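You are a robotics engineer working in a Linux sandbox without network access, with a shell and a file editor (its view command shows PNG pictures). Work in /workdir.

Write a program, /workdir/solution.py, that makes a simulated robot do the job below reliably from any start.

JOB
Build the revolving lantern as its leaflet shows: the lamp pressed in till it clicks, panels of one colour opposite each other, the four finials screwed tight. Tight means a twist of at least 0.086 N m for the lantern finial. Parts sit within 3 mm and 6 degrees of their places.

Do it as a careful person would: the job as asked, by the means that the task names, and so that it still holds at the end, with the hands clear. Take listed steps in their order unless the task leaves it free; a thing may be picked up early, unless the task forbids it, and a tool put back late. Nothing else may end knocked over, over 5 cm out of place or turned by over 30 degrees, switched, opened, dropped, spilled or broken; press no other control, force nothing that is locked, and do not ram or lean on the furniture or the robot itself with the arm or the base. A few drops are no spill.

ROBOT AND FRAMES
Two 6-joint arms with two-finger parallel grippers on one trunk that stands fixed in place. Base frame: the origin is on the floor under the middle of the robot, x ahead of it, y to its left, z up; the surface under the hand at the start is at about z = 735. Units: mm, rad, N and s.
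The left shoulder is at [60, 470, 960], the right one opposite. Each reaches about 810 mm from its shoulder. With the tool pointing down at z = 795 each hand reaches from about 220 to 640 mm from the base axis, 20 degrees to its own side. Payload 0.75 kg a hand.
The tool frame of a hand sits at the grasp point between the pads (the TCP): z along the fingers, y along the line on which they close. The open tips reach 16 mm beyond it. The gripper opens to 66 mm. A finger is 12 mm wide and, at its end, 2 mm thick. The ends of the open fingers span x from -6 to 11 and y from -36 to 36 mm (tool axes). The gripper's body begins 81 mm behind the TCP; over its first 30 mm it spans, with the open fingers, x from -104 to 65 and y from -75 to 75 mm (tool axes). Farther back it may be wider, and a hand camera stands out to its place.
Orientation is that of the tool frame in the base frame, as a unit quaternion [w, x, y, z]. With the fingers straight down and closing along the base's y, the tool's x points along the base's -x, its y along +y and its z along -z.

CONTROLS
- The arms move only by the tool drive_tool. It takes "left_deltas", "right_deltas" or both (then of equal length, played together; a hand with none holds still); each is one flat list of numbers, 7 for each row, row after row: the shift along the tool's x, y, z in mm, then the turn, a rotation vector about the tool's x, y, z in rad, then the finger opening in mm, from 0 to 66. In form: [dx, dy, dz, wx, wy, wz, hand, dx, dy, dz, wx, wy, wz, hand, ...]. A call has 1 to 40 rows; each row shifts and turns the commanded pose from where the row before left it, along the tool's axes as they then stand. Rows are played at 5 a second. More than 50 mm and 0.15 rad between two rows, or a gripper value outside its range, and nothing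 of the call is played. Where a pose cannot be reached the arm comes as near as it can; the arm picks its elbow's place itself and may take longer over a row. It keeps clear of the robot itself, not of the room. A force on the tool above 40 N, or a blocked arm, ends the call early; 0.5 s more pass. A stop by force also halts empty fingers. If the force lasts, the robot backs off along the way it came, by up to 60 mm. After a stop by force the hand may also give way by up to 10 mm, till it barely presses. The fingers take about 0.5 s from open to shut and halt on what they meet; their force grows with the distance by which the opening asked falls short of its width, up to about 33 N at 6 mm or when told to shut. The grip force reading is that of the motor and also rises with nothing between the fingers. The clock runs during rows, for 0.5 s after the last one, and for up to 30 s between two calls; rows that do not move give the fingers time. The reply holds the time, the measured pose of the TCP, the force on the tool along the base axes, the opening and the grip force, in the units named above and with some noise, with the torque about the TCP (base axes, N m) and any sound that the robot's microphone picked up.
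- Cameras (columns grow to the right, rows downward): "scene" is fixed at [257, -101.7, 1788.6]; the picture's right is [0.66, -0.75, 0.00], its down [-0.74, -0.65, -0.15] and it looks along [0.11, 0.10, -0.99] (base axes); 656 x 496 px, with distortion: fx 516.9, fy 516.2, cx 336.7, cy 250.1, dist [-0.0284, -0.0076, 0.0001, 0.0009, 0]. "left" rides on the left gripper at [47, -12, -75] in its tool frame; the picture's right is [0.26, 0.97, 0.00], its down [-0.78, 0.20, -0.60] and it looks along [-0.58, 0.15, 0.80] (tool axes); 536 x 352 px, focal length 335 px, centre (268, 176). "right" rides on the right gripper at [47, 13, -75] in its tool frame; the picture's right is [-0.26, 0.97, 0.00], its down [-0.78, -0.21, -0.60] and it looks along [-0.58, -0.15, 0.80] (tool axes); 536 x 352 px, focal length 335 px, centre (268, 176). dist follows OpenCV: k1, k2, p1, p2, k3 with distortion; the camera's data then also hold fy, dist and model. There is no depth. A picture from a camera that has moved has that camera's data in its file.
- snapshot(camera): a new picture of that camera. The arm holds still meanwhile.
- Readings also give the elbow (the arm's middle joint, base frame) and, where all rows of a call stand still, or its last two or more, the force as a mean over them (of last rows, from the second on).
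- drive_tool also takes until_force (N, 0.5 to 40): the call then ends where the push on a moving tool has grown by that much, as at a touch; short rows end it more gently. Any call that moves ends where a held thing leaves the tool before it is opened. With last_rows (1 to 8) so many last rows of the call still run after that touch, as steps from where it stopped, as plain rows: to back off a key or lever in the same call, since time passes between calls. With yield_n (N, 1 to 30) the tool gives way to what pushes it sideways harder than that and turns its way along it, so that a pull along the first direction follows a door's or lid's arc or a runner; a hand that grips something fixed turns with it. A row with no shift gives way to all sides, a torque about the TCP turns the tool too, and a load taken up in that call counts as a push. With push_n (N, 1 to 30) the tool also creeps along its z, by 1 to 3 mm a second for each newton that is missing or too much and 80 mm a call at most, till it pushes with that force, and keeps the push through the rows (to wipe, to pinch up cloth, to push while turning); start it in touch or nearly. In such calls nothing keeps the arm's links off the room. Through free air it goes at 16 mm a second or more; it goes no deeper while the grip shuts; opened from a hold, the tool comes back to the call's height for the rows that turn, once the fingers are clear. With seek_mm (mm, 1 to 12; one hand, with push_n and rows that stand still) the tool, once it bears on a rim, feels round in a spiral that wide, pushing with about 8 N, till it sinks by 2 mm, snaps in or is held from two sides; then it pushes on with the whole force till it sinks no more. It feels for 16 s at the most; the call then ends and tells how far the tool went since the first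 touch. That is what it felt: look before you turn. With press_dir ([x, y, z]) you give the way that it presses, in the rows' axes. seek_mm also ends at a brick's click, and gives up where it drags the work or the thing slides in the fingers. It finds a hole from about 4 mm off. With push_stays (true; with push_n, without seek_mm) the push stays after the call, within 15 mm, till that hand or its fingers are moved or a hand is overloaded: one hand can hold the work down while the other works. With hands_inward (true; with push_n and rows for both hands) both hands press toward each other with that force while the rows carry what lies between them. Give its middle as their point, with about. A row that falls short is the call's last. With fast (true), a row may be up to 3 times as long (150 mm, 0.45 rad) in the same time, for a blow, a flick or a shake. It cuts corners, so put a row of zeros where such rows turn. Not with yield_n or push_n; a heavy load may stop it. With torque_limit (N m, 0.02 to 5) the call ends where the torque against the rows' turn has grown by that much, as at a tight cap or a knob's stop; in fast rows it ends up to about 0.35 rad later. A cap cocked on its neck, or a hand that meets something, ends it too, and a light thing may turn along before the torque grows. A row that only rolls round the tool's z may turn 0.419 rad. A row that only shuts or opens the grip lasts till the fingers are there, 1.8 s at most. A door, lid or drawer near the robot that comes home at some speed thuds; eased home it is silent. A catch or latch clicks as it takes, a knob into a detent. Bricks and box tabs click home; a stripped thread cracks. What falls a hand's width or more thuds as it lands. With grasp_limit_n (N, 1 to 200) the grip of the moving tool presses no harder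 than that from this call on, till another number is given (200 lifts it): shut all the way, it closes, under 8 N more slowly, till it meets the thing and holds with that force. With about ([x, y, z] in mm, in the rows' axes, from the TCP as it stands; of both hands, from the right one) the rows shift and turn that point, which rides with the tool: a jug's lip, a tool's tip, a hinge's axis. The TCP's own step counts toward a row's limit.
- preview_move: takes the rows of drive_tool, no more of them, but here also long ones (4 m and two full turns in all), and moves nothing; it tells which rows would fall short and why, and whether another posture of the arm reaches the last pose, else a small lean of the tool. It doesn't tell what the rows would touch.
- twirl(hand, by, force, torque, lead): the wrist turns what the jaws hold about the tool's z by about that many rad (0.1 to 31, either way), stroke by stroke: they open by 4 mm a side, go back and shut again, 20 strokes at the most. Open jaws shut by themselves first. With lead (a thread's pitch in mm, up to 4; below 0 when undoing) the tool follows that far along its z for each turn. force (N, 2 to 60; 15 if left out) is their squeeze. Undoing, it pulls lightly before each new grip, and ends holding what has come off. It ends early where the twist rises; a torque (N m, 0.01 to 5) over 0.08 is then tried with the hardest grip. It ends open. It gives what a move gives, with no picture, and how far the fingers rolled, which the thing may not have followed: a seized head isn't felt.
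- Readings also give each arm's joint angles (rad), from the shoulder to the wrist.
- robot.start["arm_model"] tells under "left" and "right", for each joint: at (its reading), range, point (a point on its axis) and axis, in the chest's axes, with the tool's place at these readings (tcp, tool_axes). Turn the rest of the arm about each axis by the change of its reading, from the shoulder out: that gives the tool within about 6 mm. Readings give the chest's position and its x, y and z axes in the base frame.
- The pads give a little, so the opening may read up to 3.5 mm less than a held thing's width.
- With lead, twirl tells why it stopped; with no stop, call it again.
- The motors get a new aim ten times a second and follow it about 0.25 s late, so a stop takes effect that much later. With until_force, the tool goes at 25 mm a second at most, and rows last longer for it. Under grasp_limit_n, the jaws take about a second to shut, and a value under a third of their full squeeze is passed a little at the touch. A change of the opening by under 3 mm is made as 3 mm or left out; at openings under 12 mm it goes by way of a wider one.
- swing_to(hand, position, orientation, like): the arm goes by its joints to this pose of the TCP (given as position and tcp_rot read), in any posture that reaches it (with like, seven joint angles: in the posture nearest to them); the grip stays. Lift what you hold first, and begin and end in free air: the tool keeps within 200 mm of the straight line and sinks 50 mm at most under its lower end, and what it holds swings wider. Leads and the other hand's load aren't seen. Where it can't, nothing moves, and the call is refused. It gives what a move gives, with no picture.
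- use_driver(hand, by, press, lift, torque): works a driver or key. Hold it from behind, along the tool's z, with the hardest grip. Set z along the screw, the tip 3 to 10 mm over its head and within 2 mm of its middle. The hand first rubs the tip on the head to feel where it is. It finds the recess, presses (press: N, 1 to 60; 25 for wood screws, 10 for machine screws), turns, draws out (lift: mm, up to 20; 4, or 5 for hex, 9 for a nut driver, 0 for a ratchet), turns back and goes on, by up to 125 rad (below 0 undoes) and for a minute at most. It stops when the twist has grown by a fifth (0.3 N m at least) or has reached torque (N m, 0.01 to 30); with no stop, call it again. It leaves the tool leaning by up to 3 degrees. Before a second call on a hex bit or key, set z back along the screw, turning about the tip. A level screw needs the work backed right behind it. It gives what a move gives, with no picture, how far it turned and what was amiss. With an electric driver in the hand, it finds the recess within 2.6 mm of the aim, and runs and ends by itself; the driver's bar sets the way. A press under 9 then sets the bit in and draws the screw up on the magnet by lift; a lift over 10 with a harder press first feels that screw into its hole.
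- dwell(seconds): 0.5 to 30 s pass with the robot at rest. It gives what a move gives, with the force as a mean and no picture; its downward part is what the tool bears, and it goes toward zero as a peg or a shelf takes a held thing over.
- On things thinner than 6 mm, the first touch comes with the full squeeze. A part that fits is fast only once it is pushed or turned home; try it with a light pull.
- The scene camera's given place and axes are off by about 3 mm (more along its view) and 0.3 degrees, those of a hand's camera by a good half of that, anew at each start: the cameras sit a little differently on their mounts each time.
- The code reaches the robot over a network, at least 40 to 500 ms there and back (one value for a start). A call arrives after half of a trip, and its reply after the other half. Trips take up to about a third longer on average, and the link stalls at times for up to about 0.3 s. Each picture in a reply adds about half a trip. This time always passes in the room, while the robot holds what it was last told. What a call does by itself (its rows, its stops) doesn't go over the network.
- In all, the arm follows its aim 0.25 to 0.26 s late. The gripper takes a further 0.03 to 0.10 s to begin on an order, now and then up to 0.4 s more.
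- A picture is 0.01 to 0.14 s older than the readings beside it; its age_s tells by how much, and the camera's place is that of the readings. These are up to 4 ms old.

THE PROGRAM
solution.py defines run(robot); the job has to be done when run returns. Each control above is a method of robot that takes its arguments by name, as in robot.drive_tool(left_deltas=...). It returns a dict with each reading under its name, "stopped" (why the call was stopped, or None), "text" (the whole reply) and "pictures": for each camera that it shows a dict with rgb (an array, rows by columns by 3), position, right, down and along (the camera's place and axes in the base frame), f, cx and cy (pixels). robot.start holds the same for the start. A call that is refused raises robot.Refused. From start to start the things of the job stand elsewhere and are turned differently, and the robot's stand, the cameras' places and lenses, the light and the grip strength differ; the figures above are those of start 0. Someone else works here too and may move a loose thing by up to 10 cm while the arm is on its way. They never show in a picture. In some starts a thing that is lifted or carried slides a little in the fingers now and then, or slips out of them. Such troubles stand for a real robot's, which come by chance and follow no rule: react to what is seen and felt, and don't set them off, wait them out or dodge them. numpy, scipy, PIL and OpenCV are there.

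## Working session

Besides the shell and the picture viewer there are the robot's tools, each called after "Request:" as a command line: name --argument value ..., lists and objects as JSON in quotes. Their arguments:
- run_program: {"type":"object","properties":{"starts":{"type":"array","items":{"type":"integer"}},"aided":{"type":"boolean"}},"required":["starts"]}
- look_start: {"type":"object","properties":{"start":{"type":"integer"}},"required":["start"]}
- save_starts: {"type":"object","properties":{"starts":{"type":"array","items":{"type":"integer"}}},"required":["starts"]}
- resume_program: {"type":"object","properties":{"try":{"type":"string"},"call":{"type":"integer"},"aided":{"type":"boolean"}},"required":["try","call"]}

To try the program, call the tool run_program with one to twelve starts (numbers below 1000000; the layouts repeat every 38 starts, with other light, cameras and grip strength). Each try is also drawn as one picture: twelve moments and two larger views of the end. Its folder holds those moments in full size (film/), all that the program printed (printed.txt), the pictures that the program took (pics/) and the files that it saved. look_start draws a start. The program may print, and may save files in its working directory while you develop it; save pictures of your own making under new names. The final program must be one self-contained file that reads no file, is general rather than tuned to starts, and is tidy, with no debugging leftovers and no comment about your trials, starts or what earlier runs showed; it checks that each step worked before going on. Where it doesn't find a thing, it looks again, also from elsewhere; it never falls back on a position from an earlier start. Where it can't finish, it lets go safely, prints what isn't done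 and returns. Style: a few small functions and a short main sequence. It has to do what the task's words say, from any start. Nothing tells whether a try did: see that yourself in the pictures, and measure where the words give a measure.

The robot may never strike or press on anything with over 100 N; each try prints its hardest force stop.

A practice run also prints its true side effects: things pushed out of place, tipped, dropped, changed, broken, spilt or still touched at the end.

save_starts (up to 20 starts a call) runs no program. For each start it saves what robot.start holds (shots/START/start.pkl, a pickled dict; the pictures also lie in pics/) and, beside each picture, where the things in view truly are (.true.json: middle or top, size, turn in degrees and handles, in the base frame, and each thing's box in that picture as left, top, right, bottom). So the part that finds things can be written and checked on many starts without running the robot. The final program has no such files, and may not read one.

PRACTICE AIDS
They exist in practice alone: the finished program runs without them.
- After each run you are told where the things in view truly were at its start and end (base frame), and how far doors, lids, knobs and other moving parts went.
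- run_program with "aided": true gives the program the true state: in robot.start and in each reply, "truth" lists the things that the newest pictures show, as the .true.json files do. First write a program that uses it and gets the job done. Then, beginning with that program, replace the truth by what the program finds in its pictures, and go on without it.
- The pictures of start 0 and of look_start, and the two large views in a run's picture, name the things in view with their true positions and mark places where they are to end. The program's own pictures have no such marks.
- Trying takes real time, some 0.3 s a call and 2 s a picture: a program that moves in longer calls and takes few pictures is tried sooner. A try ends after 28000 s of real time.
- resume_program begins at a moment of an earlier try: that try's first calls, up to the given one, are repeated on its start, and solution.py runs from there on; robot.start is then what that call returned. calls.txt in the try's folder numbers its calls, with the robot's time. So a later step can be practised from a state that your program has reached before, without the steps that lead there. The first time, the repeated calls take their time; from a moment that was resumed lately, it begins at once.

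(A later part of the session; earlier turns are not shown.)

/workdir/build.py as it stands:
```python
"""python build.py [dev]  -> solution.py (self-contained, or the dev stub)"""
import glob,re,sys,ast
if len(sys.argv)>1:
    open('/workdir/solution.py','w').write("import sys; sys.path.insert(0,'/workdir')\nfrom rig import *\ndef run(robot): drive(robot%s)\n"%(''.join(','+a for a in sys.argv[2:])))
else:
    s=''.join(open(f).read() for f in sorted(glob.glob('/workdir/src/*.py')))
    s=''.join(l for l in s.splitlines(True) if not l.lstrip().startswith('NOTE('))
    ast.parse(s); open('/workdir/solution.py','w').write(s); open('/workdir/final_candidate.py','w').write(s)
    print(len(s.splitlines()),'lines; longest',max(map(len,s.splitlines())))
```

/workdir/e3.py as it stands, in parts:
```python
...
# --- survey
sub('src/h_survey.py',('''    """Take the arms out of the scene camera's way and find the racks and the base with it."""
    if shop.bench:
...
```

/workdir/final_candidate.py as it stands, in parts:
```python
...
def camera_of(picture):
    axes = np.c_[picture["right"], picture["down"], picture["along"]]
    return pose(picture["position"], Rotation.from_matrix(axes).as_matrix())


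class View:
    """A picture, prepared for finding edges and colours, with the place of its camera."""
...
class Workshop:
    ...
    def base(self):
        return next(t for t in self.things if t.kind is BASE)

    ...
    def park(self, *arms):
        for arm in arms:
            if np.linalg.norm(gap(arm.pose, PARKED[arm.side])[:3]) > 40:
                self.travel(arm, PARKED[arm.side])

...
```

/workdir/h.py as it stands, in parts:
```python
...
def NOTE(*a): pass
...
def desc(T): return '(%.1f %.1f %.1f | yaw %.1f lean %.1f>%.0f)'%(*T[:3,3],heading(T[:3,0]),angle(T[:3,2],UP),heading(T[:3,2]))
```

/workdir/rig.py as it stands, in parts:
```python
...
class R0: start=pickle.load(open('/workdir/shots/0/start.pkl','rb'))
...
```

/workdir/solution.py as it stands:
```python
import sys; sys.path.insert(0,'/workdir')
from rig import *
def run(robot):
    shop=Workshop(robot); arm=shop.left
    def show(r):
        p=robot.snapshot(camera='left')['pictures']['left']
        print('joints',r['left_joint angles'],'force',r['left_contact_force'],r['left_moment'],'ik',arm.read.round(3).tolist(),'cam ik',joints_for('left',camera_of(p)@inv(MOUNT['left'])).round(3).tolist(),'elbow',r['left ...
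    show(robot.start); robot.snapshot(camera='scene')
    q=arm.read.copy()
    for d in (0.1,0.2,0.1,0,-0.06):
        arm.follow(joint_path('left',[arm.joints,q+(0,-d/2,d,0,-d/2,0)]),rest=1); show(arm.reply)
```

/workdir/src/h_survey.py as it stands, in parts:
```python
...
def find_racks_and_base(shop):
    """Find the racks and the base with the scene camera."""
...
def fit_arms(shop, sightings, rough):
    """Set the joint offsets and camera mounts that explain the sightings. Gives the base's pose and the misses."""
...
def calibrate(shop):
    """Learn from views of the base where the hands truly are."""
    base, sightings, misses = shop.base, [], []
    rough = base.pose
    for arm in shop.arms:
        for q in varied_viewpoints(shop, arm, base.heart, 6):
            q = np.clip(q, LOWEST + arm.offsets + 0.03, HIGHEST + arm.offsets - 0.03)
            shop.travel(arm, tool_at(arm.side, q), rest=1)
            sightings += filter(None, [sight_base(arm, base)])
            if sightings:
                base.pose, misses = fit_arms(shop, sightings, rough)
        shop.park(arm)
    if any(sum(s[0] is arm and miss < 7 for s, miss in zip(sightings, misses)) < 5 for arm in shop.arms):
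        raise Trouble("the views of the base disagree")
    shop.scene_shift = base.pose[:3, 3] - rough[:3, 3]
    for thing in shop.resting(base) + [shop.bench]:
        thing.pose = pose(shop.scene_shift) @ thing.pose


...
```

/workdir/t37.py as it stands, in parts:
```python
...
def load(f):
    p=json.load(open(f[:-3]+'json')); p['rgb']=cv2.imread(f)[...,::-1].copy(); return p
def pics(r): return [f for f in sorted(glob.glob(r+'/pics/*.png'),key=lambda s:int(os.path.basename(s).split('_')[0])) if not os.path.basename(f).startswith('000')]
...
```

```bash
cd /workdir && python - <<'E'
p='src/h_survey.py'; s=open(p).read()
old='''        shop.park(arm)
    if any(sum(s[0] is arm and miss < 7'''
new='''        shop.park(arm)
    while len(sightings) > 10 and max(misses) > 7:
        del sightings[np.argmax(misses)]
        base.pose, misses = fit_arms(shop, sightings, rough)
    if any(sum(s[0] is arm and miss < 7'''
assert old in s
s=s.replace(old,new).replace('''"""Learn from views of the base where the hands truly are."""''','''"""Learn from views of the base where the hands truly are; a view that the others belie is left out."""''')
open(p,'w').write(s)
E
cat > t40.py <<'E'
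from t37 import *
def job3(first):
    P=pics('runs/037_start45')[first:first+13]; shop=Workshop(R0)
    class R:
        start=R0.start
        def snapshot(s,camera): return {'pictures':{camera:load(P.pop(0))}}
    shop.robot=shop.left.robot=shop.right.robot=R()
    def sv():
        p=shop.robot.snapshot('scene')['pictures']['scene']; return View(p,camera_of(p))
    shop.scene_view=sv; shop.travel=shop.park=lambda *a,**k:None; h.find_racks_and_base(shop)
    try: h.calibrate(shop); return first,np.degrees(shop.left.offsets),desc(shop.base.pose)
    except Trouble as e: return first,e
if __name__=='__main__':
    for l in mp.Pool(2).map(job3,(0,13,26,39),1): print(l)
E
python t40.py; cat src/i_handle.py src/j_pass.py | grep -v NOTE
```

```text
(0, array([ 0.94,  0.  ,  0.3 , -0.21,  3.35, -0.71]), '(483.4 10.1 744.1 | yaw 89.6 lean 0.1>97)')
(13, array([ 0.93, -0.01,  0.32, -0.18,  3.27, -0.65]), '(483.9 9.8 744.0 | yaw 89.6 lean 0.1>109)')
(26, array([ 0.93, -0.12,  0.42, -0.19,  3.24, -0.72]), '(483.8 9.9 744.1 | yaw 89.6 lean 0.1>107)')
(39, array([ 0.91,  0.06,  0.22, -0.18,  3.38, -0.74]), '(483.4 9.9 744.0 | yaw 89.6 lean 0.1>128)')


# ---------------------------------------------------------------- taking things up and putting them down

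@dataclass
class Grasp:
    arm: Arm
    tool: np.ndarray
    grip: np.ndarray
    width: float
    opening: int


def pinches(thing):
    """(point, bearing of the fingers' faces or None for any, width, cost) for the places to pinch a thing."""
    kind, along = thing.kind, thing.pose[:3, 2]
    if kind is BASE:
        walls = [thing.pose @ turn("z", a) for a in (0, 90, 180, 270)]
        return [(apply(T, (s, 50, 22)), heading(T[:3, 0]), kind.width, abs(s) / 30)
                for T in walls for s in (0, -18, 18)]
    if thing.upright and kind is POST:
        return [(apply(thing.pose, (0, 0, z)), heading(thing.pose[:3, k]), kind.width, abs(z - 48) / 40)
                for k in (0, 1) for z in (48, 56)]
    if thing.upright and kind is PANEL:
        return [(apply(thing.pose, (side * s, 0, z)), heading(thing.pose[:3, 0]), kind.width, s / 8)
                for s, z in ((1, 56), (12, 60), (23, 90), (34, 55), (34, 75)) for side in (-1, 1)]
    if thing.upright:
        return [(thing.heart, None, kind.width, 0)]
    places = [(0, 0, kind.width)] + [(-4, 2, kind.width)] * (kind is FINIAL)
    places += [(-12, 0, 28), (9, 0, 28), (26, 0, 18), (47, 0, 3), (63, 0, 9)] * (kind is LAMP)
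    return [(thing.heart + s * along + up * UP, heading(along), width, abs(s) / 15 + up) for s, up, width in places]


def postures(shop, thing, arm, tilts, skews, rolls):
    """(cost, pinch frame, the same without its skew, width, opening) for ways to take the thing, plainest first."""
    options = []
    for point, facing, width, cost in pinches(thing):
        ways = [(b, 0) for b in range(0, 360, 15)] if facing is None else \
            itertools.product((facing, facing + 180), skews)
        for (bearing, skew), tilt, roll in itertools.product(ways, tilts, rolls):
            frame = pointing(point, bearing + skew, tilt, roll)
            q = arm.solve(frame @ shift(z=-10))
            if q is not None:
                effort = cost + abs(skew) / 20 + abs(tilt) / 45 + abs(roll) / 12 + strain(q) + shop.whim()
                opening = min(66, round(width + 13 + abs(skew) / 5))
                options.append((effort, frame, pointing(point, bearing, tilt, roll), width, opening))
    return sorted(options, key=lambda o: o[0])


def grasps(shop, thing, arm, tilts, skews=(0,), rolls=(0,), obstacles=None, backs=(6, 13)):
    """The grasps that the arm can reach by a free approach, the plainest first.

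    The TCP stays back from the pinched point by the first of `backs` that fits, or by what keeps the tips off the top.
    """
    obstacles = obstacles or shop.obstacles(thing)
    for _, frame, straight, width, opening in postures(shop, thing, arm, tilts, skews, rolls):
        tips = apply(frame, box(6.3, opening / 2 + 2.2, (16, 16)))
        short = (shop.top_at(tips + circle(5, 0, 4)[:, None]) + 2 - tips[:, 2]).max() / -frame[2, 2]
        for back in np.maximum(short, backs) if short < 14.5 else ():
            if fits(arm, [frame @ shift(z=-back - d) for d in (0, 23, 46, 70)], opening, obstacles, thing):
                yield Grasp(arm, frame @ shift(z=-back), inv(straight @ shift(z=-back)) @ thing.pose, width, opening)
                break


def fits(arm, poses, opening, obstacles, thing=None):
    """Whether the arm reaches each pose with its gripper clear; only its tips may come close to a top or the thing."""
    gripper = gripper_shape(arm.side, opening)
    return all(arm.solve(T, 0.01) is not None for T in poses) and all(
        clearance(gripper, T, obstacles[2:], 5) > 4 and clearance(gripper, T, obstacles[:2], 5) > 1.2
        and (thing is None or clearance(gripper, T, [thing.body], 5) > 1) for T in poses)


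def site(shop):
    """Where the lantern is built: on the board, close to the right arm and in view of the left."""
    y = max(BOARD[0, 1] + 78, -215 - shop.bench.pose[1, 3])
    return pose(apply(shop.bench.pose, (max(BOARD[0, 0] + 78, 335 - shop.bench.pose[0, 3]), y, 0)),
                shop.bench.pose[:3, :3])


def landings(shop, thing, grasp, attitude):
    """(cost, pose) for the free, level places where the grasp can set the thing down, the handiest first."""
    arm, kind, obstacles, options = grasp.arm, thing.kind, shop.obstacles(thing), []
    spots = apply(shop.bench.pose, [(x, y, 0) for x in range(-50, 300, 25) for y in range(-720, 120, 25)])
    spots[:, 2] = shop.top_at(spots)
    obstacles += [(TOWER, site(shop))] * (arm is shop.right)
    around = obstacles[2:]
    for shape, at in around:
        spots = spots[shape.depth(apply(inv(at), spots + 8 * UP)) > 38]
    outward = (spots - SHOULDER["right"]) * (1, 1, 0)
    far = np.linalg.norm(outward, axis=1)
    for yaw in range(0, 360, 15):
        T = turn("z", yaw) @ attitude
        T = shift(*-apply(T, kind.heart)[:2], -apply(T, kind.shape.corners)[:, 2].min()) @ T
        foot = spots[:, None] + apply(T, kind.shape.corners[::5]) + unit(apply(T, kind.shape.corners[::5])) * 12
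        level = (np.ptp(shop.top_at(foot), axis=1) == 0) & (apply(inv(shop.bench.pose), foot)[..., 0].min(1) > -76)
        wrist = apply(T @ inv(grasp.grip), (0, 0, -HAND)) + spots - SHOULDER[arm.side]
        cost = np.abs(far - 370) / 70 + np.abs(spots[:, 1] + 480) / 200
        if T[2, 2] < 0.5:
            cost += np.abs(unit(outward) @ T[:3, 2] - np.where(far < 440, 1, -1))
        options += [(c, pose(s) @ T) for c, s, w in zip(cost[level], spots[level], wrist[level]) if w @ w < 592 ** 2]
    for cost, T in sorted(options, key=lambda o: o[0]):
        tool = T @ inv(grasp.grip)
        q = arm.solve(tool, 0.02)
        way = [tool, shift(z=45) @ tool, tool @ shift(z=-35), tool @ shift(z=-70)]
        if q is not None and strain(q) < 0.9 and clearance(kind.shape, T, around) > 26 \
                and clearance(kind.shape, shift(z=12) @ T, obstacles[1:2]) > 11 \
                and fits(arm, way, grasp.opening, obstacles):
            yield cost, T


def raising_grasps(shop, thing, obstacles=None):
    """Grasps of a lying thing at half a right angle, from its top end, so that it can be set on its foot."""
    backs = (12,) if thing.kind is FINIAL else (6, 13)
    for grasp in grasps(shop, thing, shop.right, (45, -45), obstacles=obstacles, backs=backs):
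        tips = apply(inv(grasp.grip), box(6.3, 0, (16, 16)))
        if abs(angle(grasp.tool[:3, 2], -thing.pose[:3, 2]) - 45) < 9 and grasp.width == thing.kind.width \
                and tips[:, 2].min() > 1.2:
            yield grasp


def plan_standing_up(shop, thing):
    for grasp in raising_grasps(shop, thing):
        for _, goal in landings(shop, thing, grasp, np.eye(4)):
            return grasp, goal
    return None


def any_grasps(shop, thing):
    """Grasps by either hand: first from a coarse choice of attitudes, then from a fine one."""
    widest = 90 if thing.kind is FINIAL else 45
    coarse = ((0, 15, -15, 30, -30, 45, -45, 53, -52, 60),
              (0, 10, -10, 20, -20, 32, -32, 45, -45, 60, -60, 75, -75, 90), (0, 12, -12, 24, -24))
    fine = (range(-58, 63, 4), range(-87, 88, 6), range(-32, 33, 8))
    for (tilts, skews, rolls), arm in itertools.product((coarse, fine), (shop.right, shop.left)):
        yield from itertools.islice(grasps(shop, thing, arm, tilts, [s for s in skews if abs(s) <= widest], rolls), 20)


def leads_on(shop, thing, arm, goal):
    """Whether the right arm gets on better once an arm has carried the thing to the goal."""
    there, obstacles = Thing(thing.kind, goal), shop.obstacles(thing)
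    if np.linalg.norm(there.heart - thing.heart) < 20:
        return False
    if arm is shop.right and not there.upright:
        return any(raising_grasps(shop, there, obstacles))
    return any(grasps(shop, there, shop.right, (0, 20, -20) if arm is shop.left else (0,), obstacles=obstacles))


def plan_fetching(shop, thing):
    """Any grasp, and a place from which the right arm gets on better."""
    attitude, tried = np.eye(4) if thing.upright else turn("y", 90), set()
    for grasp in any_grasps(shop, thing):
        for _, goal in itertools.islice(landings(shop, thing, grasp, attitude), 50):
            if goal.tobytes() not in tried and leads_on(shop, thing, grasp.arm, goal):
                return grasp, goal
            tried.add(goal.tobytes())
    raise NoWay(f"no way to take the {thing.kind.name}")


def reach_and_close(arm, thing, tool, width, within, squeeze=FULL_SQUEEZE):
    """Go in along the fingers and shut them; if they don't meet the thing's width, go back."""
    before, opening = arm.pose, arm.opening
    try:
        arm.line(tool @ shift(z=-28))
        arm.line(tool, step=8)
        arm.settle(tool, within, 3)
        arm.set_opening(0, grasp_limit_n=min(squeeze, thing.kind.squeeze))
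        if not max(width - 6, 0.4) < arm.width < opening - 3.5:
            raise Trouble(f"the fingers missed the {thing.kind.name}")
    except Trouble:
        arm.set_opening(opening)
        arm.line(before)
        raise


def pick(shop, thing, grasp, squeeze=FULL_SQUEEZE):
    arm, heart = grasp.arm, thing.heart
    shop.travel(arm, grasp.tool @ shift(z=-70), grasp.opening, rest=1)
    thing.astray = not shop.confirm(arm.view(), thing)
    if thing.astray:
        raise Trouble(f"the {thing.kind.name} isn't where it was")
    tool = pose((thing.heart - heart) * (1, 1, 0)) @ grasp.tool
    reach_and_close(arm, thing, tool, grasp.width, 1.3, squeeze)
    slip = inv(arm.pose) @ tool[:, 3]
    arm.held, arm.grip = thing, shift(slip[0], 0, slip[2]) @ grasp.grip


def let_go(arm, opening, back=70):
    arm.held = None
    arm.set_opening(opening)
    arm.line(arm.pose @ shift(z=-back))


def put_down(shop, arm, T, opening):
    shop.travel(arm, shift(z=45) @ T @ inv(arm.grip), rest=1)
    before = arm.grip
    arm.check_grip(arm.view())
    tool = T @ inv(arm.grip)
    if arm.solve(tool) is None:
        tool = T @ inv(before)
    arm.line(shift(z=8) @ tool)
    arm.line(shift(z=-0.5) @ tool, step=4, trust=0)
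    thing = arm.held
    let_go(arm, opening)
    thing.pose = T


def carry(shop, thing, grasp, goal):
    pick(shop, thing, grasp)
    grasp.arm.line(grasp.arm.pose @ shift(z=-70), step=15)
    put_down(shop, grasp.arm, goal, grasp.opening)
    shop.setbacks = 0


def unload(shop, arm):
    """Set what the hand holds down at a free place."""
    thing = arm.held
    grasp = Grasp(arm, arm.pose, arm.grip, arm.width, min(66, round(arm.width + 14)))
    laid = thing.kind.rests[-1] if thing.kind in (POST, PANEL) else turn("y", 90)
    stands = thing.upright and thing.kind not in (POST, PANEL)
    for attitude in (np.eye(4), laid) if stands else (laid, np.eye(4)):
        for _, goal in landings(shop, thing, grasp, attitude):
            return put_down(shop, arm, goal, grasp.opening)
    raise NoWay(f"no place to put the {thing.kind.name}")


def plumb_grasp(shop, thing):
    """A grasp from straight above that will still be free when the lantern has grown, or None."""
    obstacles = shop.obstacles(thing) + [(TOWER, site(shop))] * (thing.kind in (ROOF, FINIAL))
    return next(grasps(shop, thing, shop.right, (0,), obstacles=obstacles), None) if thing.upright else None


def in_the_way(shop, thing):
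    return clearance(BASE.shape, site(shop), [thing.body], 60) < 22


def next_move(shop, thing):
    """The carry that brings the thing closer to standing within the right arm's reach; None once it does."""
    if thing.upright:
        handy = angle(thing.pose[:3, 2], UP) < 4 and plumb_grasp(shop, thing) and not in_the_way(shop, thing)
        return None if handy else plan_fetching(shop, thing)
    return plan_standing_up(shop, thing) or plan_fetching(shop, thing)


def make_handy(shop, thing):
    """Stand the thing up where the right hand can take it from straight above."""
    for arm in shop.arms:
        if arm.held:
            unload(shop, arm)
    for _ in range(6):
        shop.locate(thing)
        move = next_move(shop, thing)
        if move is None:
            return
        carry(shop, thing, *move)
    raise Trouble(f"the {thing.kind.name} didn't come to stand")


def plan_base_move(shop, base):
    for grasp in grasps(shop, base, shop.right, (0, 15, 30, -15, 45, -30), (0, 15, -15, 30, -30)):
        for yaw in sorted(range(0, 360, 90), key=lambda a: abs(wrap(a - heading(base.pose[:3, 0])))):
            goal = site(shop) @ turn("z", yaw)
            way = [shift(z=up) @ goal @ inv(grasp.grip) for up in (0, 45)]
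            if fits(shop.right, way, grasp.opening, shop.obstacles(base)):
                return grasp, goal
    raise Trouble("no way to take the base")


# ---------------------------------------------------------------- from the racks to the right hand

MEETINGS = [(400, -130, 950), (340, -130, 950), (420, -180, 950), (330, -60, 950)]
TOP_PLACES = {POST: [(0, 98), (0, 104), (0, 109)], PANEL: [(x, z) for z in (100, 96) for x in (0, 12, -12, 24, -24)]}


def top_grips(shop, kind, seats, places):
    """Poses of a post or a panel in a right hand that holds it by its top and can set it in a seat, the best first."""
    gripper, options = gripper_shape("right", round(kind.width + 13)), []
    yaws = range(0, 360, 90 if kind is POST else 180)
    for (x, z), yaw, tilt in itertools.product(places, yaws, (0, 12, -12, 24, -24)):
        tools = [shop.base.pose @ seat @ pointing((x, 0, z), yaw, tilt) for seat in seats]
        strains = [strain(q) for q in (shop.right.solve(tool, 0.05) for tool in tools) if q is not None]
        if strains and clearance(gripper, tools[0], [t.body for t in shop.mounted()], 5) > 3:
            options.append((min(strains) + (abs(tilt) + abs(x) + 3 * z) / 20, inv(pointing((x, 0, z), yaw, tilt))))
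    return [grip for _, grip in sorted(options, key=lambda o: o[0])]


def meeting(shop, thing, left_grip, right_grip, apart=11, leans=(0,)):
    """A pose of the thing at which both hands can hold it at once, or None."""
    (left, right), opening, options = shop.arms, round(thing.kind.width + 13), []
    grippers = [(gripper_shape("left", opening), inv(left_grip)), (gripper_shape("right", opening), inv(right_grip))]
    if clearance(*grippers[0], grippers[1:]) < apart:
        return None
    for point, yaw, lean in itertools.product(MEETINGS, range(0, 360, 15), leans):
        T = pose(point) @ turn("z", yaw) @ turn("y", lean) @ shift(z=-50)
        qs = [arm.solve(T @ inv(grip) @ shift(z=-back), 0.1 - back / 1000)
              for arm, grip in ((left, left_grip), (right, right_grip)) for back in (0, 70)]
        if all(q is not None for q in qs):
            options.append((strain(qs[0]) + strain(qs[2]), T, qs[0], qs[2]))
    for _, T, left_joints, right_joints in sorted(options, key=lambda o: o[0])[:8]:
        there = left.bodies(left_joints, opening)[:2]
        if min(clearance(*body, there) for body in right.bodies(right_joints, opening)[:2]) > apart - 1 \
                and all(clearance(*body, shop.obstacles(thing)) > 20 for body in there + [(thing.kind.shape, T)]):
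            return T
    return None


def plan_passing(shop, thing, grips):
    """A grasp by the left hand from which the right hand can take the thing with one of the grips.

    Fingers that come at a skew may reach only a little way over the thing, or they would wedge it in its holder.
    """
    obstacles = shop.obstacles(thing)
    tilts = [sign * tilt for tilt in (75, 68, 60, 52, 45) for sign in (-1, 1)]
    for skew in range(0, 33, 4):
        for grasp in grasps(shop, thing, shop.left, tilts, {skew, -skew}):
            beside = apply(grasp.grip, thing.kind.shape.sparse)
            overlap = 16 - beside[np.abs(beside[:, 0]) < 11 - beside[:, 2] / 3, 2].min()
            way = [shift(z=up) @ grasp.tool for up in (15, 30, 45)]
            if (overlap < 40 or not skew) and fits(shop.left, way, grasp.opening, obstacles) \
                    and any(meeting(shop, thing, grasp.grip, grip) is not None for grip in grips):
                return grasp
    raise NoWay(f"no way to pass the {thing.kind.name} from hand to hand")


def lift_clear(arm, low):
    """Lift from a pose, and pull on as long as what is held comes along. Gives whether it came out of its holder."""
    arm.line(low, trust=0)
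    for up in (32, 45):
        arm.line(shift(z=up) @ low, step=8, trust=0)
        risen = gap(low, arm.pose)[2]
        if not 5 < risen < 24:
            break
    return risen >= 24


def take_out(shop, thing, grips):
    """The left hand takes the thing by its side, rights it in its holder and lifts it out; rocks it if it sticks.

    A panel is held lightly till it is out, since a hard grip can wedge it.
    """
    if thing.astray:
        shop.locate(thing)
    arm, grasp = shop.left, plan_passing(shop, thing, grips)
    pick(shop, thing, grasp, 10 if thing.kind is PANEL else FULL_SQUEEZE)
    lean = thing.pose[:3, 2] * (1, 1, 0) * (arm.pose[2, 3] - thing.pose[2, 3]) * thing.upright
    racked, low = thing.pose, pose(-lean) @ arm.pose
    if any(lift_clear(arm, pose(aside) @ low) for aside in [np.zeros(3), *circle(3, 0, 4)]):
        return arm.set_opening(0, grasp_limit_n=FULL_SQUEEZE)
    arm.line(low, trust=0)
    let_go(arm, grasp.opening)
    thing.pose, thing.astray = racked, True
    raise Trouble(f"the {thing.kind.name} sticks in its holder")


def hold_out(shop, thing, grips):
    """The left hand takes the thing to where the right hand can get it with one of the grips."""
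    for apart, leans, grip in itertools.product((9, 4), ((0,), (-50, -25, 25, 50)), grips):
        T = meeting(shop, thing, shop.left.grip, grip, apart, leans)
        if T is not None:
            return shop.travel(shop.left, T @ inv(shop.left.grip))
    raise NoWay(f"the hands can't meet at the {thing.kind.name}")


def free_grip(shop, thing, grips, opening):
    """The best of the grips that the right hand can get, as the left hand holds the thing now."""
    there = shop.left.bodies(opening=opening)[:2]
    for apart, grip in itertools.product((6, 3), grips):
        way = [shop.right.solve(thing.pose @ inv(grip) @ shift(z=-back), 0.02) for back in (0, 60)]
        if all(q is not None and shop.room(shop.right, q, there, opening) > apart for q in way):
            return grip
    raise Trouble(f"the {thing.kind.name} has moved in the left hand")


def pass_over(shop, thing, seats):
    """The left hand gives the thing to the right hand, which looks how it hangs and takes it by its top.

    The grips high up and off the middle are kept for a thing that has slid in the left hand.
    """
    (left, right), opening, places = shop.arms, thing.kind.width + 13, TOP_PLACES[thing.kind]
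    if left.held is not thing:
        take_out(shop, thing, top_grips(shop, thing.kind, seats, places[:1]))
    grips = top_grips(shop, thing.kind, seats, places)
    hold_out(shop, thing, grips)
    across = heading(left.pose[:3, 1])
    shop.aim_across(right, thing.heart, (across, across + 180), left.bodies())
    if not left.check_grip(right.view(), (3, 2, 3, 1.5, 4, 1.5), left.bodies()[:1]):
        raise Trouble(f"the {thing.kind.name} doesn't show in the left hand")
    grip = free_grip(shop, thing, grips, opening)
    shop.travel(right, thing.pose @ inv(grip) @ shift(z=-60), opening, rest=1)
    _, thing.pose = best_fit(right.view(), thing, left.pose, (1, 2.5, 1, 1, 0.5, 1), left.bodies()[:1])
    left.hold(thing)
    reach_and_close(right, thing, thing.pose @ inv(grip), thing.kind.width, 1)
    right.hold(thing)
    let_go(left, opening + 8)
```

```bash
cd /workdir && python lint.py | grep -v "unused local"; python build.py; python -c "import solution"; grep -c "NOTE\|/workdir" solution.py; cp -r src old/src039; cp solution.py old/solution_039.py
```

```text
unused globals {'run'}
unused methods []
long lines []
1942 lines; longest 120
0
```

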